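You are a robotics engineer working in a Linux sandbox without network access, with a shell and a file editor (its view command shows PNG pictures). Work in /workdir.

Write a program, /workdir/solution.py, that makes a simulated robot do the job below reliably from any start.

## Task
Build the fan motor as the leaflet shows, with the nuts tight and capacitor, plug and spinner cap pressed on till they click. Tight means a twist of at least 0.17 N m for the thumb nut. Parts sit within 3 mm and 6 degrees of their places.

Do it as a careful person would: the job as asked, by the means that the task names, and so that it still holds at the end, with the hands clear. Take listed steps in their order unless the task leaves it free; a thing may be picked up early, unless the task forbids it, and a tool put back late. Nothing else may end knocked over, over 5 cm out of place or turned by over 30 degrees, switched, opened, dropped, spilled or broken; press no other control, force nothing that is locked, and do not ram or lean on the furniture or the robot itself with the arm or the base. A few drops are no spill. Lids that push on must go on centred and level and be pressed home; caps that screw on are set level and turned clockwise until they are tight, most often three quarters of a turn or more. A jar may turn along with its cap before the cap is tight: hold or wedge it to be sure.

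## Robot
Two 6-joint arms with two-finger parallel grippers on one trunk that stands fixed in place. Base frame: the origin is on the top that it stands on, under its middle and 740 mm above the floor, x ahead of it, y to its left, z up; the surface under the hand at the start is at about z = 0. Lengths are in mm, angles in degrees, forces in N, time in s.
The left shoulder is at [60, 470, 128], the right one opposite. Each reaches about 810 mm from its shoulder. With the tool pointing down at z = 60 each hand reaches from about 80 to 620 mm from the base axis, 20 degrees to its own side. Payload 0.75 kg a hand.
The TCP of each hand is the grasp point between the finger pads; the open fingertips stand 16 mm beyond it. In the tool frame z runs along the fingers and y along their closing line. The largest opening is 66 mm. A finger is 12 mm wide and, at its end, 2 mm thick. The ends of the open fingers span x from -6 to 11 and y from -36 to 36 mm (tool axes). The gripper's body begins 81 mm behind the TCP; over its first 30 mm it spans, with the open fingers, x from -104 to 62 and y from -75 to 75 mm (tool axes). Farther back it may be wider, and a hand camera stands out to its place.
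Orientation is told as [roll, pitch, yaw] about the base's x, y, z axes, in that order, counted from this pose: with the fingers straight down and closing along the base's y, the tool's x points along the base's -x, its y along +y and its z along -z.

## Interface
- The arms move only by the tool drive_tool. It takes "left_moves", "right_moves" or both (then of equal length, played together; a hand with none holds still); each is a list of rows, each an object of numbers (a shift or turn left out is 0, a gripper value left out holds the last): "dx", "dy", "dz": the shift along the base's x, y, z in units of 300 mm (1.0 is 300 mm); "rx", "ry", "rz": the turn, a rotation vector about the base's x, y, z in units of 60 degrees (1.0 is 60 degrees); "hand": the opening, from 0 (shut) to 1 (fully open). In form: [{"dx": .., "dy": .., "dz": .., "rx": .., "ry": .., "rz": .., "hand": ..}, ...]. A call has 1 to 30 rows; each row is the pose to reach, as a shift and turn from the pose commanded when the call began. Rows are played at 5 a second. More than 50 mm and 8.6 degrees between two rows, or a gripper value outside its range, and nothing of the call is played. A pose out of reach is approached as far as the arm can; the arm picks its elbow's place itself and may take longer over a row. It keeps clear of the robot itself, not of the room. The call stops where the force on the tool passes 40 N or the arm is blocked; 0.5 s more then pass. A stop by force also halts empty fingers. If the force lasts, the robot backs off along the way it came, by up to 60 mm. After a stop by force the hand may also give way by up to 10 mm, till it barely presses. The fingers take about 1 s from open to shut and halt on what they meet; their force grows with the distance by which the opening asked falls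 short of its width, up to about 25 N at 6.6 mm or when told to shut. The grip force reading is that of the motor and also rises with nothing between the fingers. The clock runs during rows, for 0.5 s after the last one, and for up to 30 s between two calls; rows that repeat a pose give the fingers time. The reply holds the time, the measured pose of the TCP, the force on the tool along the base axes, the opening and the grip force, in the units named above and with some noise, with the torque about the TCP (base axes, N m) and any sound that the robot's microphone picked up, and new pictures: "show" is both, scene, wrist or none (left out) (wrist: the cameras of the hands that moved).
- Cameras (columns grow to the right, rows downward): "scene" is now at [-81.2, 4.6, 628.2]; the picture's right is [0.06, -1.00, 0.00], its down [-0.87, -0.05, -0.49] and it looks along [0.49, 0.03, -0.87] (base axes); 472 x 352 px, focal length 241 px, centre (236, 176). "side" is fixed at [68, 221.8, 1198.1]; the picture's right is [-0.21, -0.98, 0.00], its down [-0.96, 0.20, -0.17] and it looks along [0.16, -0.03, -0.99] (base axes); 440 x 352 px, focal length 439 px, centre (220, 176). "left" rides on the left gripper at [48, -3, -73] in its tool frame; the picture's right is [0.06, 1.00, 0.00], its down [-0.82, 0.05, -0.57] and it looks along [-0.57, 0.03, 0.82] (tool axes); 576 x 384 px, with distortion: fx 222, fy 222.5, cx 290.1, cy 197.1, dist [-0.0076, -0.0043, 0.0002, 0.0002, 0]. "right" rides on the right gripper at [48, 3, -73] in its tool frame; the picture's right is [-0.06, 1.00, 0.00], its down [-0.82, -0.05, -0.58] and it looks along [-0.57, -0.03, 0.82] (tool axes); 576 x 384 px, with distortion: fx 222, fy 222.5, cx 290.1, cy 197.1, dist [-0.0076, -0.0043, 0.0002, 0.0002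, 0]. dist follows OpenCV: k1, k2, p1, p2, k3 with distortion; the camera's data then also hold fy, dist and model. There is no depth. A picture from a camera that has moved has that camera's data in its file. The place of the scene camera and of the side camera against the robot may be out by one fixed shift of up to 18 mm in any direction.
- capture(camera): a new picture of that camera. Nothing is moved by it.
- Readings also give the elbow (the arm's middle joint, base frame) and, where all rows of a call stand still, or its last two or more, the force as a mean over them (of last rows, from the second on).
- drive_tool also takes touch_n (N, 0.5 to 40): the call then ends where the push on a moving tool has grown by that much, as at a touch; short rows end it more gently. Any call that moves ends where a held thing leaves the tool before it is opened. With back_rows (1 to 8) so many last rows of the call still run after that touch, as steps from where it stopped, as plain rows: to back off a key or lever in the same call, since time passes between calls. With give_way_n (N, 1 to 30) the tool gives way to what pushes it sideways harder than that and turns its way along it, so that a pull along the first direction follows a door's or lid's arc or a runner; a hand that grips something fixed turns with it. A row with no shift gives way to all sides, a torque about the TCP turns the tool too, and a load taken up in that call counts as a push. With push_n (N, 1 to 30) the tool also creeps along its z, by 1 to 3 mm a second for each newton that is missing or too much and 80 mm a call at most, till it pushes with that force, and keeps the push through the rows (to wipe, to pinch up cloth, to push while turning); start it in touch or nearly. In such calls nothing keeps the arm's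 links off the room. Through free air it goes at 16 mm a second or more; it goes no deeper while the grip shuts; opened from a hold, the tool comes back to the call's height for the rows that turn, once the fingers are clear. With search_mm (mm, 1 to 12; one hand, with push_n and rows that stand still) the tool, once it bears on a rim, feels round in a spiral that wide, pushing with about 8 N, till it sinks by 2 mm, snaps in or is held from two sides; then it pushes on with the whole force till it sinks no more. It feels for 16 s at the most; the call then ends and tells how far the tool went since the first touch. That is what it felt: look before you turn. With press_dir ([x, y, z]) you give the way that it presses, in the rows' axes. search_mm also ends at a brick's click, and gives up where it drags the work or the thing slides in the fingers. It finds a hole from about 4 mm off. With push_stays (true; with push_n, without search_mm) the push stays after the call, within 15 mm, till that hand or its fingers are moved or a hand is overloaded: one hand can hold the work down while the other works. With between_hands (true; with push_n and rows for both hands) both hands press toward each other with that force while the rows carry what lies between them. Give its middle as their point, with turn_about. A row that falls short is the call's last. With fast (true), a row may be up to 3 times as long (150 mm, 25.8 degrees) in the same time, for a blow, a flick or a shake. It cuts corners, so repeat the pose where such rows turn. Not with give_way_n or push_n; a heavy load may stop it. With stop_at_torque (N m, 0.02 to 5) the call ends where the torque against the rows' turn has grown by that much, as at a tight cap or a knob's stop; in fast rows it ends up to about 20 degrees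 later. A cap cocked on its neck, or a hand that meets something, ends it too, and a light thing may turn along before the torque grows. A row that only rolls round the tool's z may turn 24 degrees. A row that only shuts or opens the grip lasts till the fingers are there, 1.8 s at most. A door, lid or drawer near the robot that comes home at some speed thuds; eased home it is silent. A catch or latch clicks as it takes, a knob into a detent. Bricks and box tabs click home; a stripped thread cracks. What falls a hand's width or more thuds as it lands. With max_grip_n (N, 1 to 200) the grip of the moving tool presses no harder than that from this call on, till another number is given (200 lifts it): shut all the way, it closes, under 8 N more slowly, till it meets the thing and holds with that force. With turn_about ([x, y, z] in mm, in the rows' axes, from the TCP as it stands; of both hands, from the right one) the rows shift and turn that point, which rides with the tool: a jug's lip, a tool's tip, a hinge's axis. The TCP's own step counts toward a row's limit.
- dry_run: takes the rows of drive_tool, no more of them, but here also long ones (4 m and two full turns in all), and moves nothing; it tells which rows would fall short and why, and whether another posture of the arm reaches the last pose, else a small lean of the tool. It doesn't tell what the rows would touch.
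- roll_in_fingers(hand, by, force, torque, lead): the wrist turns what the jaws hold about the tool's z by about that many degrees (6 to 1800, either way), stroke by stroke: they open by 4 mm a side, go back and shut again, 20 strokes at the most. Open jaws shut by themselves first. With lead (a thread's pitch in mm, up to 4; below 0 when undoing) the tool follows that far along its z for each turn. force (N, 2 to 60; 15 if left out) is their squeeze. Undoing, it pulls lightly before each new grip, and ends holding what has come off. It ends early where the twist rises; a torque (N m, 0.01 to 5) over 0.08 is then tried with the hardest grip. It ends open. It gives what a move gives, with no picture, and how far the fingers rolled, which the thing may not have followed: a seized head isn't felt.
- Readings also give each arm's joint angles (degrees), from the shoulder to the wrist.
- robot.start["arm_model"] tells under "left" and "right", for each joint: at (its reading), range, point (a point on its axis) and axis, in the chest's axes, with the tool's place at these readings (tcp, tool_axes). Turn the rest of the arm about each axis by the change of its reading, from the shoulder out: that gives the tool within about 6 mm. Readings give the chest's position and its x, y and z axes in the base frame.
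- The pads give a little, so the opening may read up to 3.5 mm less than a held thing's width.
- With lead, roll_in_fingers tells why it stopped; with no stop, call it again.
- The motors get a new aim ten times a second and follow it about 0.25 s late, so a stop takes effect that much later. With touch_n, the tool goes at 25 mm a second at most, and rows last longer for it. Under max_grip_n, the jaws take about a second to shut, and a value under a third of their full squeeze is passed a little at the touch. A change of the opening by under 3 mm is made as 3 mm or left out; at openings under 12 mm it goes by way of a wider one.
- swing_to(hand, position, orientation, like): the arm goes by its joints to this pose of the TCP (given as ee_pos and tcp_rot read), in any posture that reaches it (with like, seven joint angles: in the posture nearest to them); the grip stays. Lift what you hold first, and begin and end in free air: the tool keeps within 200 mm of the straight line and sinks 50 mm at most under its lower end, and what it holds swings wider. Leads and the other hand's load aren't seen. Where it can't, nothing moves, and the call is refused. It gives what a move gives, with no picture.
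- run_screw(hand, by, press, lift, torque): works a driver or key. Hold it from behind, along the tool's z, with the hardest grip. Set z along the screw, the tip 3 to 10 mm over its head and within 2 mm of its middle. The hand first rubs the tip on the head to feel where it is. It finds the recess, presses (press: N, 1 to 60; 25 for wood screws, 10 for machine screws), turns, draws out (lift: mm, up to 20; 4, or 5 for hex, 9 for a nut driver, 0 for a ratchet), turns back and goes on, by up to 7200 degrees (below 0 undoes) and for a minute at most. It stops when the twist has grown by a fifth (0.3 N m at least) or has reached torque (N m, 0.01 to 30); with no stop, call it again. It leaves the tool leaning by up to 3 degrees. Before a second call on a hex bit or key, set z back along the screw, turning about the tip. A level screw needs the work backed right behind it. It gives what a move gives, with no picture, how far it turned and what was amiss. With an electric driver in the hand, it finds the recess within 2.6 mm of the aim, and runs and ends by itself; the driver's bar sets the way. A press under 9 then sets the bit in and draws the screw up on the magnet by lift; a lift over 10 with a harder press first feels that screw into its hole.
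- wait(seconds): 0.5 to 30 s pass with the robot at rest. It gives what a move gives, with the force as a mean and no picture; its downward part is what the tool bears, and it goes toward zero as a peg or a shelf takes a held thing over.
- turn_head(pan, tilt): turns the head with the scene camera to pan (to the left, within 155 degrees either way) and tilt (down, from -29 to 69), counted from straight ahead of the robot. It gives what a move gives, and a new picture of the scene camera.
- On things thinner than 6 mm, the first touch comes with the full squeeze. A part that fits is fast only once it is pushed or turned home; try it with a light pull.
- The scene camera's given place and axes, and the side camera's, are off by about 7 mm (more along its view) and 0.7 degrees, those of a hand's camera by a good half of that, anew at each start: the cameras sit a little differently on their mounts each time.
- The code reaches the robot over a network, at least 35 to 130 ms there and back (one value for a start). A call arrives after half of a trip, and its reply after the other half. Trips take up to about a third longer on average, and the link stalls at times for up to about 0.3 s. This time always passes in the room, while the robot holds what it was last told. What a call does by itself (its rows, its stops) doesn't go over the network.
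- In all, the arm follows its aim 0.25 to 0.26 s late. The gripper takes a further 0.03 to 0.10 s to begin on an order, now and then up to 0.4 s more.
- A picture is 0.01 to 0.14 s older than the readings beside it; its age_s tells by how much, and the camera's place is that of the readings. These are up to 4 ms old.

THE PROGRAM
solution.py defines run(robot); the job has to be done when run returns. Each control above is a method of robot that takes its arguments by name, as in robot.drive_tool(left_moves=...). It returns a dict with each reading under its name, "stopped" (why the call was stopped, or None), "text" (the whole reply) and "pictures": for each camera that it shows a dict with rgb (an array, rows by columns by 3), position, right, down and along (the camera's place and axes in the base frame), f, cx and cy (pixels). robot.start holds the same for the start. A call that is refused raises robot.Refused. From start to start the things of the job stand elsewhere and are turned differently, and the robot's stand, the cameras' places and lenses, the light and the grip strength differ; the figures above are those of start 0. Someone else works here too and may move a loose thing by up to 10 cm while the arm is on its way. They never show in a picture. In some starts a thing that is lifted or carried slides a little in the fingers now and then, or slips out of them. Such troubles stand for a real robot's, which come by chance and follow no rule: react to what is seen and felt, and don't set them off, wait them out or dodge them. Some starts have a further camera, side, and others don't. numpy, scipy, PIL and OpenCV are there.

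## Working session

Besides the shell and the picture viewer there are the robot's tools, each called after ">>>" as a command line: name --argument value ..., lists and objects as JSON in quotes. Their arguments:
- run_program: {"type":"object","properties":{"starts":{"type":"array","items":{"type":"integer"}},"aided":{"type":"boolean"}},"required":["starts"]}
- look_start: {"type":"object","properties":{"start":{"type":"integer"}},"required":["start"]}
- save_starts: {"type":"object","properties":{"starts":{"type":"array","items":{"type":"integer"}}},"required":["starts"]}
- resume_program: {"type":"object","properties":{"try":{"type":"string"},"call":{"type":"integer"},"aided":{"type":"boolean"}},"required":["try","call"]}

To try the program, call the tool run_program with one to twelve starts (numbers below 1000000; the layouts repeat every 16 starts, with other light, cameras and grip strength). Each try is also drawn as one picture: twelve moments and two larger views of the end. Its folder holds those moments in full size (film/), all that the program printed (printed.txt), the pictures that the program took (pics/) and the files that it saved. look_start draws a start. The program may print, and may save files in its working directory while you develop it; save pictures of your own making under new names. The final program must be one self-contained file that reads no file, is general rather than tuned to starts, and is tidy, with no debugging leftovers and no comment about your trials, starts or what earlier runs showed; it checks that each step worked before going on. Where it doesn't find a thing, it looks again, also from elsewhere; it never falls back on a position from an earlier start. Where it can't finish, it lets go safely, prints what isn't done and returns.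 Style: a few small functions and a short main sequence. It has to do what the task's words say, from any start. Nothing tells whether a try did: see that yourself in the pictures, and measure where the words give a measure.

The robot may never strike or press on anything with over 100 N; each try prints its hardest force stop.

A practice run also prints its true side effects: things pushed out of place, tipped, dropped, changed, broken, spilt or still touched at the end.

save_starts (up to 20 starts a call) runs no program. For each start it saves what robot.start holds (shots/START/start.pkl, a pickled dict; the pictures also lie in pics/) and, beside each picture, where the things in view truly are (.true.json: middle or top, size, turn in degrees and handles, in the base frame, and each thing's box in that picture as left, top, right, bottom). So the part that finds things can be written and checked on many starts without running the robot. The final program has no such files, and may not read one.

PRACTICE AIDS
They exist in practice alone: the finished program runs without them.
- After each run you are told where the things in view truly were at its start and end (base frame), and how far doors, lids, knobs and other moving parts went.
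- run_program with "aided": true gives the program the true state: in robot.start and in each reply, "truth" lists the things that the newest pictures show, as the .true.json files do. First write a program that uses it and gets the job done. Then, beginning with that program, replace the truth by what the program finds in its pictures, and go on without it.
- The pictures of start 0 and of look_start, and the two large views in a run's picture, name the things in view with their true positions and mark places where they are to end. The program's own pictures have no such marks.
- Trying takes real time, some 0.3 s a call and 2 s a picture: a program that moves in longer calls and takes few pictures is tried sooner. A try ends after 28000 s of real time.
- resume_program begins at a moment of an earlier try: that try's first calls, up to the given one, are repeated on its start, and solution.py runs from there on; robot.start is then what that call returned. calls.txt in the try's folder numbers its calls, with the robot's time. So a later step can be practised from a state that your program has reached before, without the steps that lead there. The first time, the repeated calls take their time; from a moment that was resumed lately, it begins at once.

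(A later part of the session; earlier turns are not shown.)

>>> run_program --starts '[75,76,77,78,79,80,81,82,84,86,87,88]' --aided true

```text
start 75: the program ran to its end; ended at 2309 s after 990 calls; force stops 0; side effects: none; picture: runs/020_start75/film.png
truly, at the start (base frame, mm): motor bearing middle [338.0, -182.0, 17.0], turned 2.0 degrees; stator yoke middle [221.0, 330.0, 13.0], turned -123.0 degrees; red wound pole middle [463.0, -255.0, 26.0], turned -110.0 degrees; yellow wound pole middle [210.0, -78.0, 26.0], turned -172.0 degrees; red wound pole middle [229.0, -8.0, 26.0], turned 77.0 degrees; yellow wound pole middle [214.0, 75.0, 26.0], turned -89.0 degrees; rotor middle [131.0, -191.0, 21.0], turned 93.0 degrees; brass spacer middle [463.0, 100.0, 7.0], turned 108.0 degrees; motor bearing middle [376.0, -266.0, 5.0], turned 48.0 degrees; front end shield middle [443.0, 313.0, 19.0], turned 83.0 degrees; drive collar middle [179.0, 201.0, 5.0], turned 11.0 degrees; fan impeller middle [381.0, 532.0, 13.0], turned -11.0 degrees; thumb nut middle [342.0, -90.0, 20.0], turned -87.0 degrees; thumb nut middle [245.0, 216.0, 8.0], turned -64.0 degrees; thumb nut middle [195.0, -125.0, 8.0], turned 100.0 degrees; thumb nut middle [424.0, -140.0, 20.0], turned 105.0 degrees
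truly, at the end (base frame, mm): motor bearing middle [367.0, 180.0, 89.0], turned 121.0 degrees; stator yoke middle [367.0, 180.0, 53.0], turned -180.0 degrees; red wound pole middle [368.0, 147.0, 54.0], turned -90.0 degrees; yellow wound pole middle [335.0, 180.0, 54.0], turned 180.0 degrees; red wound pole middle [367.0, 212.0, 54.0], turned 90.0 degrees; yellow wound pole middle [400.0, 180.0, 54.0], turned 0.0 degrees; rotor middle [368.0, 180.0, 95.0], turned 84.0 degrees; brass spacer middle [367.0, 180.0, 77.0], turned 76.0 degrees; motor bearing middle [368.0, 180.0, 29.0], turned 49.0 degrees; front end shield middle [367.0, 180.0, 85.0], turned 90.0 degrees; drive collar middle [368.0, 180.0, 122.0], turned -1.0 degrees; fan impeller middle [380.0, 180.0, 140.0], turned 1.0 degrees; thumb nut middle [326.0, 138.0, 104.0], turned 176.0 degrees; thumb nut middle [410.0, 222.0, 104.0], turned -160.0 degrees; thumb nut middle [326.0, 222.0, 104.0], turned 58.0 degrees; thumb nut middle [410.0, 138.0, 104.0], turned 103.0 degrees
step 18 bad [] cpu 254

start 76: the program ran to its end; ended at 2760 s after 1241 calls; force stops 0; side effects: none; picture: runs/020_start76/film.png
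truly, at the start (base frame, mm): motor bearing middle [441.0, 128.0, 5.0], turned -25.0 degrees; stator yoke middle [119.0, 278.0, 13.0], turned -16.0 degrees; red wound pole middle [215.0, 49.0, 26.0], turned 168.0 degrees; yellow wound pole middle [200.0, -123.0, 38.0], turned 39.0 degrees; red wound pole middle [134.0, -186.0, 14.0], turned -118.0 degrees; yellow wound pole middle [366.0, 33.0, 26.0], turned 18.0 degrees; rotor middle [457.0, -126.0, 71.0], turned 69.0 degrees; brass spacer middle [161.0, 163.0, 7.0], turned -125.0 degrees; motor bearing middle [344.0, -138.0, 17.0], turned 91.0 degrees; front end shield middle [409.0, 302.0, 19.0], turned -70.0 degrees; drive collar middle [418.0, -76.0, 17.0], turned -88.0 degrees; fan impeller middle [411.0, 524.0, 13.0], turned 53.0 degrees; thumb nut middle [268.0, 275.0, 8.0], turned 99.0 degrees; thumb nut middle [135.0, 22.0, 8.0], turned -94.0 degrees; thumb nut middle [132.0, -158.0, 8.0], turned 77.0 degrees; thumb nut middle [339.0, -285.0, 20.0], turned 96.0 degrees
truly, at the end (base frame, mm): stator yoke middle [317.0, 130.0, 53.0], turned 90.0 degrees; red wound pole middle [317.0, 163.0, 54.0], turned 90.0 degrees; yellow wound pole middle [285.0, 130.0, 54.0], turned 180.0 degrees; red wound pole middle [317.0, 97.0, 51.0], turned -90.0 degrees; yellow wound pole middle [350.0, 130.0, 54.0], turned 0.0 degrees; rotor middle [318.0, 130.0, 95.0], turned 128.0 degrees; brass spacer middle [318.0, 130.0, 77.0], turned 33.0 degrees; motor bearing middle [318.0, 130.0, 29.0], turned 135.0 degrees; front end shield middle [317.0, 130.0, 85.0], turned -90.0 degrees; drive collar middle [318.0, 130.0, 122.0], turned -12.0 degrees; fan impeller middle [330.0, 130.0, 140.0], turned 0.0 degrees; thumb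 nut middle [276.0, 172.0, 104.0], turned 14.0 degrees; thumb nut middle [360.0, 172.0, 104.0], turned -80.0 degrees; thumb nut middle [276.0, 88.0, 104.0], turned -23.0 degrees; thumb nut middle [360.0, 88.0, 104.0], turned -167.0 degrees; fan capacitor middle [318.0, 45.0, 39.0], turned 90.0 degrees
step 18 bad [] cpu 314

start 77: the program ran to its end; ended at 2363 s after 956 calls; force stops 0; side effects: none; picture: runs/020_start77/film.png
truly, at the start (base frame, mm): motor bearing middle [262.0, -206.0, 17.0], turned 76.0 degrees; stator yoke middle [123.0, 304.0, 13.0], turned -92.0 degrees; red wound pole middle [137.0, -22.0, 26.0], turned -89.0 degrees; yellow wound pole middle [435.0, -95.0, 38.0], turned -32.0 degrees; red wound pole middle [346.0, -181.0, 38.0], turned 93.0 degrees; yellow wound pole middle [342.0, -8.0, 38.0], turned -93.0 degrees; rotor middle [493.0, -267.0, 71.0], turned 34.0 degrees; brass spacer middle [367.0, -235.0, 19.0], turned 38.0 degrees; motor bearing middle [190.0, 130.0, 5.0], turned 53.0 degrees; front end shield middle [403.0, 333.0, 19.0], turned 86.0 degrees; drive collar middle [97.0, -163.0, 5.0], turned 113.0 degrees; fan impeller middle [480.0, 534.0, 13.0], turned 94.0 degrees; thumb nut middle [461.0, 122.0, 8.0], turned 25.0 degrees; thumb nut middle [166.0, -70.0, 8.0], turned -81.0 degrees; thumb nut middle [233.0, -292.0, 8.0], turned 10.0 degrees; thumb nut middle [286.0, -296.0, 8.0], turned 171.0 degrees
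truly, at the end (base frame, mm): motor bearing middle [318.0, 131.0, 89.0], turned 119.0 degrees; stator yoke middle [317.0, 130.0, 53.0], turned -90.0 degrees; red wound pole middle [317.0, 163.0, 54.0], turned 90.0 degrees; yellow wound pole middle [285.0, 130.0, 54.0], turned -180.0 degrees; red wound pole middle [318.0, 97.0, 54.0], turned -90.0 degrees; yellow wound pole middle [350.0, 130.0, 54.0], turned 0.0 degrees; rotor middle [318.0, 130.0, 95.0], turned 86.0 degrees; motor bearing middle [318.0, 130.0, 29.0], turned 17.0 degrees; front end shield middle [318.0, 131.0, 85.0], turned 90.0 degrees; drive collar middle [318.0, 131.0, 122.0], turned -158.0 degrees; fan impeller middle [330.0, 130.0, 140.0], turned 0.0 degrees; thumb nut middle [276.0, 172.0, 104.0], turned -71.0 degrees; thumb nut middle [360.0, 172.0, 104.0], turned -123.0 degrees; thumb nut middle [360.0, 88.0, 104.0], turned -10.0 degrees; thumb nut middle [276.0, 88.0, 104.0], turned 172.0 degrees; fan capacitor middle [318.0, 45.0, 39.0], turned -90.0 degrees
step 18 bad [] cpu 259

start 78: the program ran to its end; ended at 3007 s after 1417 calls; force stops 0; side effects: none; picture: runs/020_start78/film.png
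truly, at the start (base frame, mm): motor bearing middle [242.0, -313.0, 12.0], turned -45.0 degrees; stator yoke middle [181.0, 287.0, 13.0], turned -152.0 degrees; red wound pole middle [147.0, -104.0, 14.0], turned -169.0 degrees; yellow wound pole middle [522.0, -279.0, 26.0], turned -33.0 degrees; red wound pole middle [203.0, -36.0, 14.0], turned -64.0 degrees; yellow wound pole middle [402.0, -56.0, 38.0], turned 155.0 degrees; rotor middle [370.0, -376.0, 71.0], turned 93.0 degrees; brass spacer middle [184.0, 59.0, 7.0], turned -173.0 degrees; motor bearing middle [255.0, 20.0, 5.0], turned -163.0 degrees; front end shield middle [486.0, 333.0, 19.0], turned 81.0 degrees; drive collar middle [392.0, -161.0, 17.0], turned -172.0 degrees; fan impeller middle [296.0, 492.0, 13.0], turned -6.0 degrees; thumb nut middle [203.0, -236.0, 8.0], turned 97.0 degrees; thumb nut middle [196.0, -175.0, 8.0], turned -93.0 degrees; thumb nut middle [182.0, 107.0, 8.0], turned 134.0 degrees; thumb nut middle [318.0, -58.0, 20.0], turned -156.0 degrees
truly, at the end (base frame, mm): motor bearing middle [368.0, 80.0, 89.0], turned 156.0 degrees; stator yoke middle [367.0, 80.0, 53.0], turned 180.0 degrees; red wound pole middle [367.0, 113.0, 54.0], turned 90.0 degrees; yellow wound pole middle [335.0, 80.0, 54.0], turned 180.0 degrees; red wound pole middle [367.0, 47.0, 54.0], turned -90.0 degrees; yellow wound pole middle [400.0, 80.0, 54.0], turned 0.0 degrees; rotor middle [368.0, 80.0, 95.0], turned 110.0 degrees; brass spacer middle [368.0, 80.0, 77.0], turned -136.0 degrees; motor bearing middle [368.0, 80.0, 29.0], turned -137.0 degrees; front end shield middle [367.0, 81.0, 85.0], turned 90.0 degrees; drive collar middle [368.0, 80.0, 122.0], turned -144.0 degrees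; fan impeller middle [381.0, 80.0, 140.0], turned -1.0 degrees; thumb nut middle [410.0, 38.0, 104.0], turned -19.0 degrees; thumb nut middle [326.0, 38.0, 104.0], turned -131.0 degrees; thumb nut middle [410.0, 122.0, 104.0], turned 150.0 degrees; thumb nut middle [326.0, 122.0, 104.0], turned -176.0 degrees
step 18 bad [] cpu 277

start 79: the program ran to its end; ended at 2354 s after 955 calls; force stops 0; side effects: none; picture: runs/020_start79/film.png
truly, at the start (base frame, mm): motor bearing middle [52.0, 141.0, 5.0], turned 74.0 degrees; stator yoke middle [358.0, 409.0, 13.0], turned 113.0 degrees; red wound pole middle [462.0, 64.0, 14.0], turned -89.0 degrees; yellow wound pole middle [255.0, -235.0, 14.0], turned 65.0 degrees; red wound pole middle [311.0, -236.0, 26.0], turned -18.0 degrees; yellow wound pole middle [282.0, -123.0, 38.0], turned 65.0 degrees; rotor middle [481.0, -39.0, 71.0], turned 97.0 degrees; motor bearing middle [580.0, -132.0, 5.0], turned 138.0 degrees; front end shield middle [106.0, 258.0, 19.0], turned -177.0 degrees; drive collar middle [245.0, 291.0, 15.0], turned 152.0 degrees; fan impeller middle [386.0, 619.0, 13.0], turned 114.0 degrees; thumb nut middle [205.0, 158.0, 8.0], turned 69.0 degrees; thumb nut middle [406.0, 231.0, 8.0], turned -171.0 degrees; thumb nut middle [214.0, 87.0, 20.0], turned -13.0 degrees; thumb nut middle [288.0, -1.0, 20.0], turned -163.0 degrees; fan capacitor middle [227.0, 50.0, 20.0], turned -176.0 degrees
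truly, at the end (base frame, mm): motor bearing middle [318.0, 230.0, 29.0], turned -157.0 degrees; stator yoke middle [318.0, 230.0, 53.0], turned 90.0 degrees; red wound pole middle [318.0, 197.0, 54.0], turned -90.0 degrees; yellow wound pole middle [285.0, 230.0, 54.0], turned 180.0 degrees; red wound pole middle [318.0, 263.0, 54.0], turned 90.0 degrees; yellow wound pole middle [350.0, 230.0, 54.0], turned 0.0 degrees; rotor middle [318.0, 230.0, 95.0], turned 118.0 degrees; motor bearing middle [318.0, 231.0, 89.0], turned -44.0 degrees; front end shield middle [318.0, 231.0, 85.0], turned -180.0 degrees; drive collar middle [317.0, 230.0, 122.0], turned 144.0 degrees; fan impeller middle [330.0, 229.0, 140.0], turned -5.0 degrees; thumb nut middle [276.0, 188.0, 104.0], turned 47.0 degrees; thumb nut middle [360.0, 188.0, 104.0], turned 126.0 degrees; thumb nut middle [276.0, 272.0, 104.0], turned 34.0 degrees; thumb nut middle [360.0, 272.0, 104.0], turned -126.0 degrees; fan capacitor middle [318.0, 145.0, 39.0], turned -90.0 degrees
step 18 bad [] cpu 311

start 80: the program ran to its end; ended at 2036 s after 839 calls; force stops 0; side effects: none; picture: runs/020_start80/film.png
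truly, at the start (base frame, mm): motor bearing middle [335.0, -163.0, 17.0], turned -141.0 degrees; stator yoke middle [187.0, 283.0, 13.0], turned 146.0 degrees; red wound pole middle [444.0, 149.0, 26.0], turned -32.0 degrees; yellow wound pole middle [318.0, -324.0, 26.0], turned -176.0 degrees; red wound pole middle [172.0, -84.0, 26.0], turned -23.0 degrees; yellow wound pole middle [159.0, 16.0, 26.0], turned 40.0 degrees; rotor middle [487.0, -215.0, 71.0], turned 118.0 degrees; brass spacer middle [252.0, 72.0, 17.0], turned 73.0 degrees; motor bearing middle [415.0, 72.0, 5.0], turned 11.0 degrees; front end shield middle [401.0, 283.0, 19.0], turned 63.0 degrees; drive collar middle [480.0, -298.0, 5.0], turned -21.0 degrees; fan impeller middle [407.0, 558.0, 13.0], turned 11.0 degrees; thumb nut middle [171.0, 77.0, 8.0], turned 36.0 degrees; thumb nut middle [249.0, 137.0, 18.0], turned 157.0 degrees; thumb nut middle [138.0, 135.0, 8.0], turned -25.0 degrees; thumb nut middle [203.0, 134.0, 8.0], turned 96.0 degrees
truly, at the end (base frame, mm): motor bearing middle [318.0, 130.0, 89.0], turned -90.0 degrees; stator yoke middle [318.0, 130.0, 53.0], turned 0.0 degrees; yellow wound pole middle [285.0, 130.0, 54.0], turned 180.0 degrees; red wound pole middle [318.0, 163.0, 54.0], turned 90.0 degrees; yellow wound pole middle [350.0, 130.0, 54.0], turned 0.0 degrees; rotor middle [318.0, 130.0, 95.0], turned 160.0 degrees; motor bearing middle [318.0, 130.0, 29.0], turned 85.0 degrees; front end shield middle [318.0, 130.0, 85.0], turned 0.0 degrees; fan impeller middle [331.0, 130.0, 140.0], turned -1.0 degrees; thumb nut middle [360.0, 172.0, 104.0], turned -46.0 degrees; thumb nut middle [360.0, 88.0, 104.0], turned -100.0 degrees; thumb nut middle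 [276.0, 172.0, 104.0], turned -63.0 degrees; thumb nut middle [276.0, 88.0, 104.0], turned 24.0 degrees; fan capacitor middle [318.0, 45.0, 39.0], turned -90.0 degrees; link plug middle [318.0, 215.0, 38.0], turned 90.0 degrees; spinner cap middle [318.0, 130.0, 166.0], turned -105.0 degrees
step 18 bad [] cpu 227

start 81: the program ran to its end; ended at 2316 s after 964 calls; force stops 0; side effects: none; picture: runs/020_start81/film.png
truly, at the start (base frame, mm): motor bearing middle [453.0, 52.0, 5.0], turned -93.0 degrees; stator yoke middle [159.0, 297.0, 13.0], turned -92.0 degrees; red wound pole middle [313.0, -189.0, 38.0], turned -152.0 degrees; yellow wound pole middle [450.0, -309.0, 26.0], turned 37.0 degrees; red wound pole middle [240.0, -20.0, 38.0], turned 100.0 degrees; yellow wound pole middle [162.0, -23.0, 26.0], turned 40.0 degrees; rotor middle [280.0, -322.0, 71.0], turned 124.0 degrees; brass spacer middle [381.0, -109.0, 19.0], turned 175.0 degrees; motor bearing middle [407.0, 155.0, 10.0], turned -31.0 degrees; front end shield middle [401.0, 288.0, 19.0], turned 72.0 degrees; drive collar middle [332.0, 17.0, 5.0], turned -173.0 degrees; fan impeller middle [341.0, 508.0, 13.0], turned -12.0 degrees; thumb nut middle [463.0, -95.0, 8.0], turned 78.0 degrees; thumb nut middle [160.0, 125.0, 8.0], turned 56.0 degrees; thumb nut middle [186.0, -175.0, 8.0], turned -20.0 degrees; thumb nut middle [163.0, -247.0, 8.0], turned -37.0 degrees
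truly, at the end (base frame, mm): motor bearing middle [318.0, 130.0, 29.0], turned -48.0 degrees; stator yoke middle [318.0, 130.0, 53.0], turned -90.0 degrees; red wound pole middle [318.0, 97.0, 54.0], turned -90.0 degrees; yellow wound pole middle [286.0, 130.0, 54.0], turned -180.0 degrees; red wound pole middle [318.0, 162.0, 54.0], turned 89.0 degrees; yellow wound pole middle [351.0, 129.0, 54.0], turned 0.0 degrees; rotor middle [318.0, 130.0, 95.0], turned 112.0 degrees; brass spacer middle [318.0, 130.0, 77.0], turned -121.0 degrees; motor bearing middle [318.0, 130.0, 89.0], turned -58.0 degrees; front end shield middle [317.0, 130.0, 85.0], turned 0.0 degrees; drive collar middle [318.0, 130.0, 122.0], turned 154.0 degrees; fan impeller middle [331.0, 129.0, 140.0], turned -4.0 degrees; thumb nut middle [276.0, 88.0, 104.0], turned 108.0 degrees; thumb nut middle [360.0, 172.0, 104.0], turned 68.0 degrees; thumb nut middle [276.0, 172.0, 104.0], turned -88.0 degrees; thumb nut middle [360.0, 88.0, 104.0], turned 46.0 degrees
step 18 bad [] cpu 252

start 82: the program ran to its end; ended at 2701 s after 1153 calls; force stops 0; side effects: none; picture: runs/020_start82/film.png
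truly, at the start (base frame, mm): motor bearing middle [115.0, -12.0, 5.0], turned -37.0 degrees; stator yoke middle [80.0, 277.0, 13.0], turned -37.0 degrees; red wound pole middle [138.0, 231.0, 14.0], turned 2.0 degrees; yellow wound pole middle [254.0, -242.0, 38.0], turned -19.0 degrees; red wound pole middle [286.0, -79.0, 38.0], turned 82.0 degrees; yellow wound pole middle [358.0, -270.0, 38.0], turned -81.0 degrees; rotor middle [114.0, -253.0, 71.0], turned 136.0 degrees; brass spacer middle [385.0, 67.0, 7.0], turned -124.0 degrees; motor bearing middle [335.0, 85.0, 15.0], turned 21.0 degrees; front end shield middle [287.0, 313.0, 19.0], turned 123.0 degrees; drive collar middle [58.0, 86.0, 5.0], turned 6.0 degrees; fan impeller middle [247.0, 515.0, 13.0], turned -110.0 degrees; thumb nut middle [307.0, -228.0, 20.0], turned 79.0 degrees; thumb nut middle [339.0, -361.0, 8.0], turned 168.0 degrees; thumb nut middle [84.0, -133.0, 8.0], turned 20.0 degrees; thumb nut middle [221.0, -343.0, 10.0], turned 45.0 degrees
truly, at the end (base frame, mm): motor bearing middle [268.0, 81.0, 29.0], turned 56.0 degrees; stator yoke middle [268.0, 80.0, 53.0], turned 90.0 degrees; red wound pole middle [268.0, 47.0, 54.0], turned -90.0 degrees; yellow wound pole middle [235.0, 80.0, 54.0], turned -180.0 degrees; red wound pole middle [268.0, 113.0, 54.0], turned 90.0 degrees; yellow wound pole middle [301.0, 80.0, 54.0], turned 0.0 degrees; rotor middle [268.0, 81.0, 95.0], turned 91.0 degrees; brass spacer middle [268.0, 81.0, 77.0], turned -158.0 degrees; motor bearing middle [267.0, 81.0, 89.0], turned 12.0 degrees; front end shield middle [267.0, 80.0, 85.0], turned 90.0 degrees; drive collar middle [268.0, 81.0, 122.0], turned 60.0 degrees; fan impeller middle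 [261.0, 70.0, 140.0], turned -120.0 degrees; thumb nut middle [226.0, 122.0, 104.0], turned 158.0 degrees; thumb nut middle [226.0, 38.0, 104.0], turned -142.0 degrees; thumb nut middle [310.0, 122.0, 104.0], turned -32.0 degrees; thumb nut middle [310.0, 38.0, 104.0], turned -161.0 degrees
step 18 bad [] cpu 286

start 84: the program ran to its end; ended at 2436 s after 1021 calls; force stops 0; side effects: none; picture: runs/020_start84/film.png
truly, at the start (base frame, mm): motor bearing middle [532.0, -167.0, 5.0], turned 129.0 degrees; stator yoke middle [163.0, 317.0, 13.0], turned -167.0 degrees; red wound pole middle [178.0, 141.0, 26.0], turned -4.0 degrees; yellow wound pole middle [162.0, -34.0, 26.0], turned 94.0 degrees; red wound pole middle [476.0, -192.0, 26.0], turned 172.0 degrees; yellow wound pole middle [302.0, -155.0, 38.0], turned 4.0 degrees; rotor middle [328.0, -276.0, 71.0], turned 48.0 degrees; brass spacer middle [302.0, -57.0, 19.0], turned 149.0 degrees; motor bearing middle [235.0, 204.0, 11.0], turned 101.0 degrees; front end shield middle [338.0, 385.0, 19.0], turned -112.0 degrees; drive collar middle [107.0, 157.0, 5.0], turned -46.0 degrees; fan impeller middle [349.0, 593.0, 13.0], turned -109.0 degrees; thumb nut middle [408.0, 274.0, 8.0], turned -13.0 degrees; thumb nut middle [179.0, -201.0, 11.0], turned -86.0 degrees; thumb nut middle [450.0, -20.0, 8.0], turned 58.0 degrees; thumb nut middle [427.0, -120.0, 20.0], turned -131.0 degrees
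truly, at the end (base frame, mm): motor bearing middle [318.0, 180.0, 89.0], turned -132.0 degrees; stator yoke middle [317.0, 180.0, 53.0], turned -180.0 degrees; red wound pole middle [317.0, 213.0, 54.0], turned 90.0 degrees; yellow wound pole middle [350.0, 180.0, 54.0], turned 0.0 degrees; red wound pole middle [317.0, 147.0, 54.0], turned -90.0 degrees; yellow wound pole middle [285.0, 180.0, 54.0], turned 180.0 degrees; rotor middle [318.0, 180.0, 95.0], turned 71.0 degrees; brass spacer middle [317.0, 180.0, 77.0], turned -146.0 degrees; motor bearing middle [318.0, 180.0, 29.0], turned -175.0 degrees; front end shield middle [318.0, 180.0, 85.0], turned -180.0 degrees; drive collar middle [318.0, 180.0, 122.0], turned 5.0 degrees; fan impeller middle [311.0, 170.0, 140.0], turned -120.0 degrees; thumb nut middle [360.0, 222.0, 104.0], turned -49.0 degrees; thumb nut middle [276.0, 138.0, 104.0], turned 10.0 degrees; thumb nut middle [360.0, 138.0, 104.0], turned 156.0 degrees; fan capacitor middle [318.0, 95.0, 39.0], turned -90.0 degrees
step 18 bad [] cpu 285

start 86: the program ran to its end; ended at 2740 s after 1188 calls; force stops 0; side effects: none; picture: runs/020_start86/film.png
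truly, at the start (base frame, mm): motor bearing middle [226.0, 159.0, 5.0], turned 136.0 degrees; stator yoke middle [236.0, 325.0, 13.0], turned -143.0 degrees; red wound pole middle [501.0, -124.0, 26.0], turned -40.0 degrees; yellow wound pole middle [390.0, 31.0, 26.0], turned 53.0 degrees; red wound pole middle [357.0, -204.0, 38.0], turned -100.0 degrees; yellow wound pole middle [258.0, -93.0, 38.0], turned 3.0 degrees; rotor middle [426.0, -319.0, 71.0], turned -75.0 degrees; brass spacer middle [456.0, -150.0, 7.0], turned -79.0 degrees; motor bearing middle [411.0, 212.0, 5.0], turned 179.0 degrees; front end shield middle [386.0, 341.0, 19.0], turned -80.0 degrees; drive collar middle [81.0, -157.0, 5.0], turned 119.0 degrees; fan impeller middle [357.0, 550.0, 13.0], turned -16.0 degrees; thumb nut middle [377.0, -97.0, 20.0], turned 114.0 degrees; thumb nut middle [161.0, -37.0, 8.0], turned 101.0 degrees; thumb nut middle [281.0, -282.0, 20.0], turned 119.0 degrees; thumb nut middle [424.0, 99.0, 8.0], turned 45.0 degrees
truly, at the end (base frame, mm): motor bearing middle [318.0, 130.0, 29.0], turned 105.0 degrees; stator yoke middle [318.0, 130.0, 53.0], turned -180.0 degrees; red wound pole middle [318.0, 98.0, 54.0], turned -90.0 degrees; yellow wound pole middle [285.0, 130.0, 54.0], turned 180.0 degrees; red wound pole middle [318.0, 163.0, 54.0], turned 90.0 degrees; yellow wound pole middle [351.0, 130.0, 54.0], turned 0.0 degrees; rotor middle [318.0, 130.0, 95.0], turned 15.0 degrees; motor bearing middle [319.0, 130.0, 89.0], turned 168.0 degrees; front end shield middle [319.0, 130.0, 85.0], turned -90.0 degrees; drive collar middle [318.0, 130.0, 122.0], turned 161.0 degrees; fan impeller middle [311.0, 120.0, 140.0], turned -125.0 degrees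; thumb nut middle [360.0, 88.0, 104.0], turned 89.0 degrees; thumb nut middle [360.0, 172.0, 104.0], turned 151.0 degrees; thumb nut middle [276.0, 88.0, 104.0], turned -137.0 degrees; thumb nut middle [276.0, 172.0, 104.0], turned -33.0 degrees; fan capacitor middle [318.0, 45.0, 40.0], turned -90.0 degrees
step 18 bad [] cpu 287

start 87: the program ran to its end; ended at 2547 s after 1048 calls; force stops 0; side effects: none; picture: runs/020_start87/film.png
truly, at the start (base frame, mm): motor bearing middle [186.0, 153.0, 5.0], turned -165.0 degrees; stator yoke middle [189.0, 313.0, 13.0], turned 5.0 degrees; red wound pole middle [176.0, -234.0, 26.0], turned 148.0 degrees; yellow wound pole middle [241.0, -126.0, 38.0], turned -90.0 degrees; red wound pole middle [264.0, 33.0, 26.0], turned 80.0 degrees; yellow wound pole middle [317.0, -219.0, 38.0], turned -127.0 degrees; rotor middle [110.0, -28.0, 21.0], turned -85.0 degrees; brass spacer middle [142.0, -134.0, 7.0], turned -139.0 degrees; motor bearing middle [232.0, -196.0, 17.0], turned 42.0 degrees; front end shield middle [351.0, 312.0, 19.0], turned 36.0 degrees; drive collar middle [228.0, 172.0, 11.0], turned -92.0 degrees; fan impeller middle [351.0, 557.0, 13.0], turned 132.0 degrees; thumb nut middle [166.0, 94.0, 8.0], turned -40.0 degrees; thumb nut middle [359.0, -136.0, 20.0], turned 61.0 degrees; thumb nut middle [432.0, -326.0, 8.0], turned 171.0 degrees; thumb nut middle [450.0, -25.0, 8.0], turned -56.0 degrees
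truly, at the end (base frame, mm): motor bearing middle [318.0, 130.0, 29.0], turned -127.0 degrees; stator yoke middle [317.0, 130.0, 53.0], turned 0.0 degrees; red wound pole middle [317.0, 98.0, 54.0], turned -90.0 degrees; yellow wound pole middle [350.0, 130.0, 54.0], turned 0.0 degrees; red wound pole middle [317.0, 163.0, 54.0], turned 90.0 degrees; yellow wound pole middle [285.0, 130.0, 54.0], turned -180.0 degrees; rotor middle [318.0, 130.0, 95.0], turned -132.0 degrees; motor bearing middle [318.0, 130.0, 89.0], turned 145.0 degrees; front end shield middle [318.0, 130.0, 85.0], turned 0.0 degrees; fan impeller middle [312.0, 141.0, 140.0], turned 119.0 degrees; thumb nut middle [360.0, 172.0, 104.0], turned -41.0 degrees; thumb nut middle [276.0, 172.0, 104.0], turned 24.0 degrees; thumb nut middle [360.0, 88.0, 104.0], turned 172.0 degrees; thumb nut middle [276.0, 88.0, 104.0], turned 7.0 degrees; fan capacitor middle [318.0, 45.0, 39.0], turned -90.0 degrees; link plug middle [318.0, 215.0, 38.0], turned 90.0 degrees
step 18 bad [] cpu 272

start 88: the program ran to its end; ended at 2279 s after 982 calls; force stops 0; side effects: none; picture: runs/020_start88/film.png
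truly, at the start (base frame, mm): motor bearing middle [446.0, 87.0, 10.0], turned -175.0 degrees; stator yoke middle [246.0, 366.0, 13.0], turned -73.0 degrees; red wound pole middle [194.0, -51.0, 26.0], turned 128.0 degrees; yellow wound pole middle [187.0, -136.0, 26.0], turned 69.0 degrees; red wound pole middle [191.0, 23.0, 26.0], turned 133.0 degrees; yellow wound pole middle [539.0, -125.0, 14.0], turned -109.0 degrees; rotor middle [483.0, -155.0, 83.0], turned 174.0 degrees; brass spacer middle [512.0, 153.0, 7.0], turned -156.0 degrees; motor bearing middle [259.0, 156.0, 5.0], turned 22.0 degrees; front end shield middle [397.0, 374.0, 19.0], turned -116.0 degrees; drive collar middle [203.0, 169.0, 5.0], turned -25.0 degrees; fan impeller middle [309.0, 621.0, 13.0], turned -116.0 degrees; thumb nut middle [340.0, -62.0, 20.0], turned 50.0 degrees; thumb nut middle [330.0, -265.0, 8.0], turned 147.0 degrees; thumb nut middle [388.0, -247.0, 8.0], turned 1.0 degrees; thumb nut middle [416.0, 23.0, 20.0], turned -55.0 degrees
truly, at the end (base frame, mm): motor bearing middle [368.0, 180.0, 89.0], turned 95.0 degrees; stator yoke middle [368.0, 180.0, 53.0], turned -180.0 degrees; red wound pole middle [368.0, 213.0, 54.0], turned 90.0 degrees; yellow wound pole middle [401.0, 180.0, 54.0], turned 0.0 degrees; red wound pole middle [368.0, 148.0, 54.0], turned -90.0 degrees; yellow wound pole middle [539.0, -125.0, 14.0], turned -109.0 degrees; rotor middle [368.0, 180.0, 95.0], turned -102.0 degrees; brass spacer middle [368.0, 180.0, 77.0], turned -136.0 degrees; motor bearing middle [368.0, 180.0, 29.0], turned 74.0 degrees; front end shield middle [368.0, 180.0, 85.0], turned -180.0 degrees; drive collar middle [368.0, 180.0, 122.0], turned -33.0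 degrees; fan impeller middle [362.0, 169.0, 140.0], turned -120.0 degrees; thumb nut middle [326.0, 222.0, 104.0], turned 33.0 degrees; thumb nut middle [326.0, 138.0, 104.0], turned -139.0 degrees; thumb nut middle [410.0, 138.0, 104.0], turned -30.0 degrees; thumb nut middle [410.0, 222.0, 104.0], turned -44.0 degrees
step 18 bad [5] cpu 249
```

```bash
cd /workdir; cp -r src src_old10; for s in 75 76 77 78 79 80 81 82 84 86 87 88; do echo "== $s"; grep -E "MISHAP|UNFINISHED|CRASH|INVENTORY|mishap" runs/020_start$s/dev.txt | cut -c1-170; done
```

```text
== 75
[60 263s] INVENTORY 19 missing []
[225 659s] MISHAP the yellow pole is no longer where it was [214.91 -76.03  25.05]
== 76
[69 308s] INVENTORY 19 missing []
[91 401s]   mishap the bearing slipped out of the fingers
[91 401s] MISHAP the bearing slipped out of the fingers [441.68 123.19 113.16]
[302 865s]   mishap the red pole would not go in
[302 865s] MISHAP the red pole would not go in None
[820 1868s] MISHAP the thumb nut slipped out of the fingers [145.5    4.19  41.15]
== 77
[68 285s] INVENTORY 18 missing ['red pole']
[96 437s] INVENTORY 19 missing []
[910 2262s] MISHAP the impeller slipped out of the fingers [473.4  515.13  48.05]
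== 78
[61 270s] INVENTORY 19 missing []
[121 454s] MISHAP the red pole is no longer where it was [121.92 -83.1   25.28]
[1276 2702s]   mishap the capacitor would not go in
[1276 2702s] MISHAP the capacitor would not go in None
== 79
[70 344s] INVENTORY 19 missing []
[176 600s] MISHAP the fingers missed the red pole [453.68  68.05  14.14]
[185 629s] MISHAP the fingers missed the red pole [457.52  66.79  14.41]
[212 711s] MISHAP the fingers missed the red pole [338.96  51.03  28.15]
[389 1126s] MISHAP the fingers missed the rotor [479.96 -38.72  71.74]
[401 1160s] MISHAP the hand met something on its way None
== 80
[69 303s] INVENTORY 19 missing []
[323 896s] MISHAP the end shield slipped out of the fingers [402.44 282.18  55.02]
== 81
[72 324s] INVENTORY 19 missing []
[98 419s]   mishap the stator yoke slipped out of the fingers
[98 419s] MISHAP the stator yoke slipped out of the fingers [171.93 286.32 205.88]
[286 848s] MISHAP the rotor slipped out of the fingers [143.2  -52.35 111.27]
== 82
[73 325s] INVENTORY 19 missing []
[94 410s] MISHAP the stator yoke is no longer where it was [ 76.69 273.59  12.98]
[163 576s] MISHAP the fingers missed the red pole [135.95 229.13  14.05]
[168 599s] MISHAP the red pole lies the other way round None
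[1083 2536s] MISHAP the fingers missed the impeller [260.55 529.24  14.06]
== 84
[70 330s] INVENTORY 19 missing []
[171 569s] MISHAP the yellow pole slipped out of the fingers [159.71 -34.8   59.12]
[318 889s] MISHAP the bearing slipped out of the fingers [ 531.09 -162.36   36.51]
[345 963s]   mishap the bearing slipped out of the fingers
[345 963s] MISHAP the bearing slipped out of the fingers [304.67 -13.03 134.66]
[471 1223s] MISHAP the fingers missed the thumb nut [447.84 -17.83   8.09]
[756 1848s] MISHAP the plug is no longer where it was [ 107.86 -117.79    5.35]
[903 2146s]   mishap the capacitor would not go in
[903 2146s] MISHAP the capacitor would not go in None
[912 2168s] MISHAP the capacitor lies the other way round None
[915 2192s] MISHAP the capacitor lies the other way round None
[923 2210s]   mishap the capacitor slipped out of the fingers
[923 2210s] MISHAP the capacitor slipped out of the fingers [211.97 -22.5  103.2 ]
== 86
[76 320s] INVENTORY 18 missing ['red pole']
[105 471s] INVENTORY 19 missing []
[201 709s] MISHAP the fingers missed the red pole [146.09  19.96  25.43]
[283 907s] MISHAP the fingers missed the yellow pole [390.53  30.78  25.6 ]
[807 1918s] MISHAP the thumb nut does not sit fast in its place [276.37  88.57 104.5 ]
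[1002 2328s] MISHAP the plug is no longer where it was [219.85  21.7    5.95]
[1133 2619s] MISHAP the fingers missed the impeller [355.77 550.98  12.25]
[1145 2647s] MISHAP the fingers missed the impeller [337.33 544.88  12.43]
== 87
[68 309s] INVENTORY 19 missing []
[325 934s] MISHAP the fingers missed the rotor [134.08 -60.39  70.98]
== 88
[65 284s] INVENTORY 19 missing []
[230 654s] MISHAP the hand has no room to take the yellow pole [ 540.   -122.33   14.55]
[240 692s] MISHAP the hand has no room to take the yellow pole [ 540.49 -123.16   14.27]
[245 708s] MISHAP the hand has no room to take the yellow pole [ 542.14 -123.12   14.2 ]
[253 741s] MISHAP the hand has no room to take the yellow pole [ 540.9  -123.08   14.54]
[258 759s] MISHAP the hand has no room to take the yellow pole [ 540.77 -122.19   14.48]
[265 788s] MISHAP the hand has no room to take the yellow pole [ 540.63 -123.03   14.11]
[265 788s] UNFINISHED the hand has no room to take the yellow pole
```

```bash
cd /workdir; ls runs/020_start76 | head -20; cat runs/020_start76/printed.txt | head; grep -n -E "STEP [2-6] |SEEN|PECK|plan " runs/020_start76/dev.txt | sed -n 1,60p | cut -c1-220
```

```text
calls.txt
cp_1025_s14.z
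cp_1075_s15.z
cp_1138_s16.z
cp_1181_s17.z
cp_1197_s18.z
cp_138_s1.z
cp_157_s2.z
cp_180_s3.z
cp_388_s4.z
cp_418_s5.z
cp_473_s6.z
cp_518_s7.z
cp_543_s8.z
cp_578_s9.z
cp_605_s10.z
cp_69_s0.z
cp_733_s11.z
cp_794_s12.z
cp_929_s13.z
step 18 bad [] cpu 314
59:[69 308s]  plan plug [207.02 103.65   5.54] move left cost 11.5 lean 98 width 24 tool tilt 7
71:[84 380s]  plan bearing [442.   123.15   4.12] direct left cost 1.0 lean 0 width 30 tool tilt 0
90:[102 454s]  plan bearing [ 342.24 -143.09   15.98] move right cost 4.7 lean 0 width 30 tool tilt 0
101:[117 499s]  plan bearing [123.   -84.42   4.86] direct left cost 0.2 lean 0 width 30 tool tilt 0
116:[136 548s]  PECK bearing (0, 0) height -0.3 IN
118:[138 551s]  SEEN bearing released at 0.4 [0.63] [-0.48  0.2  -0.22  0.84  1.64  0.08] sits TRUE [-0.8  4.1  0.2] tilt 0
122:[138 551s]  plan stator yoke [119.42 274.79  13.72] direct left cost 0.1 lean 0 width 27 tool tilt 0
137:[155 589s]  PECK stator yoke (0, 0) height 0.1 IN
139:[157 592s]  SEEN stator yoke released at 0.3 [0.54] [-0.13  0.27  0.43  0.04  0.3  -0.06] sits TRUE [-0.8  3.8 -0.5] tilt 0
140:[157 592s] STEP 2 red pole cpu 120
143:[157 592s]  plan red pole [215.93  43.77  24.9 ] direct left cost 0.3 lean 0 width 13 tool tilt 1
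163:[178 635s]  PECK red pole (0, 0) height -0.7 IN
165:[180 638s]  SEEN red pole released at -0.3 [0.52] [ 0.2   1.04 -0.21 -0.05 -1.    1.15] sits TRUE [-1.   5.1  0. ] tilt 1
166:[180 638s] STEP 3 red pole cpu 124
169:[180 638s]  plan red pole [ 134.26 -191.36   13.25] move right cost 12.5 lean 90 width 28 tool tilt 0
182:[197 685s]  plan red pole [117.38 -90.34  13.93] move left cost 5.9 lean 45 width 28 tool tilt 45
195:[216 740s]  plan red pole [117.25 214.8   24.93] direct left cost 0.3 lean 0 width 13 tool tilt 0
217:[240 781s]  PECK red pole (0, 0) height 23.6 blocked -2.5
226:[249 792s]  PECK red pole (-1.1, 0) height 24.6 blocked -1.5
233:[253 798s]  PECK red pole (1.1, 0) height 24.7 blocked -1.4
242:[260 808s]  PECK red pole (-0.5, 0.8) height 24.3 blocked -1.8
251:[267 816s]  PECK red pole (-0.5, -0.8) height 24.8 blocked -1.3
260:[274 826s]  PECK red pole (-2, 0) height 24.8 blocked -1.3
269:[280 834s]  PECK red pole (0, 0) height 25.0 blocked -1.1
278:[286 842s]  PECK red pole (2, 0) height 24.7 blocked -1.4
287:[293 851s]  PECK red pole (0.5, 1.2) height 24.9 blocked -1.2
296:[300 860s]  PECK red pole (0.5, -1.2) height 25.1 blocked -1.0
308:[311 885s]  plan red pole [181.95 234.69  26.02] direct left cost 0.0 lean 0 width 13 tool tilt 0
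327:[330 918s]  PECK red pole (0, 0) height 24.6 blocked -1.5
336:[337 928s]  PECK red pole (-1.1, 0) height 24.9 blocked -1.2
345:[344 936s]  PECK red pole (1.1, 0) height 24.9 blocked -1.2
354:[350 944s]  PECK red pole (-0.5, 0.8) height 24.9 blocked -1.2
363:[356 953s]  PECK red pole (-0.5, -0.8) height 25.2 blocked -0.9
371:[361 961s]  PECK red pole (-2, 0) height 25.4 blocked -0.7
380:[368 970s]  PECK red pole (0, 0) height 25.3 blocked -0.8
389:[375 980s]  PECK red pole (2, 0) height 25.1 blocked -1.0
400:[386 993s]  PECK red pole (0.5, 1.2) height 0.3 IN
402:[388 996s]  SEEN red pole released at 0.8 [0.53] [-0.38 -0.38 -0.17  0.28 -1.3  -0.2 ] sits TRUE [-1.   4.7 -3.4] tilt 179
403:[388 996s] STEP 4 yellow pole cpu 178
406:[388 996s]  plan yellow pole [365.9   28.08  25.16] direct left cost 0.3 lean 0 width 13 tool tilt 0
427:[409 1036s]  PECK yellow pole (0, 0) height 26.7 blocked 0.6
436:[416 1046s]  PECK yellow pole (-1.1, 0) height 0.7 IN
438:[418 1049s]  SEEN yellow pole released at 0.5 [0.65] [ 0.58 -0.34 -0.08  0.27 -1.71 -0.78] sits TRUE [-0.9  4.8  0.2] tilt 2
439:[418 1049s] STEP 5 yellow pole cpu 183
442:[418 1049s]  plan yellow pole [ 201.56 -127.57   36.49] move right cost 4.4 lean 0 width 13 tool tilt 0
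454:[434 1092s]  plan yellow pole [116.79 -90.83  26.05] direct left cost 0.2 lean 0 width 13 tool tilt 0
470:[453 1141s]  PECK yellow pole (0, 0) height 37.7 blocked 0.2
483:[464 1153s]  PECK yellow pole (-1.1, 0) height 27.0 blocked 0.9
492:[471 1164s]  PECK yellow pole (1.1, 0) height 0.4 IN
494:[473 1167s]  SEEN yellow pole released at 0.5 [0.61] [-0.11  0.06 -0.1  -0.97 -1.1   0.73] sits TRUE [-1.3  4.6 -0.2] tilt 1
495:[473 1167s] STEP 6 rotor cpu 199
498:[473 1167s]  plan rotor [ 456.57 -131.55   70.38] move right cost 5.2 lean 0 width 8 tool tilt 0
511:[490 1210s]  plan rotor [193.22   5.98  71.26] direct left cost 0.2 lean 0 width 8 tool tilt 0
534:[516 1259s]  PECK rotor (0, 0) height 2.3 IN
536:[518 1262s]  SEEN rotor released at 2.7 [0.7] [ 0.31 -0.28 -0.64 -0.21  0.37 -0.02] sits TRUE [-0.7  3.7  0.3] tilt 0
540:[518 1262s]  plan spacer [161.71 157.81   6.77] direct left cost 0.1 lean 0 width 18 tool tilt 0
561:[541 1308s]  PECK spacer (0, 0) height 1.1 IN
563:[543 1311s]  SEEN spacer released at 0.6 [0.63] [-0.15  0.35 -1.1  -0.1  -0.21 -0.06] sits TRUE [-0.1  4.1  1. ] tilt 0
567:[543 1311s]  plan bearing [477.48 106.03   4.1 ] move left cost 5.1 lean 22 width 30 tool tilt 23
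579:[557 1347s]  plan bearing [290.27 342.15   4.85] direct left cost 0.1 lean 0 width 30 tool tilt 0
```

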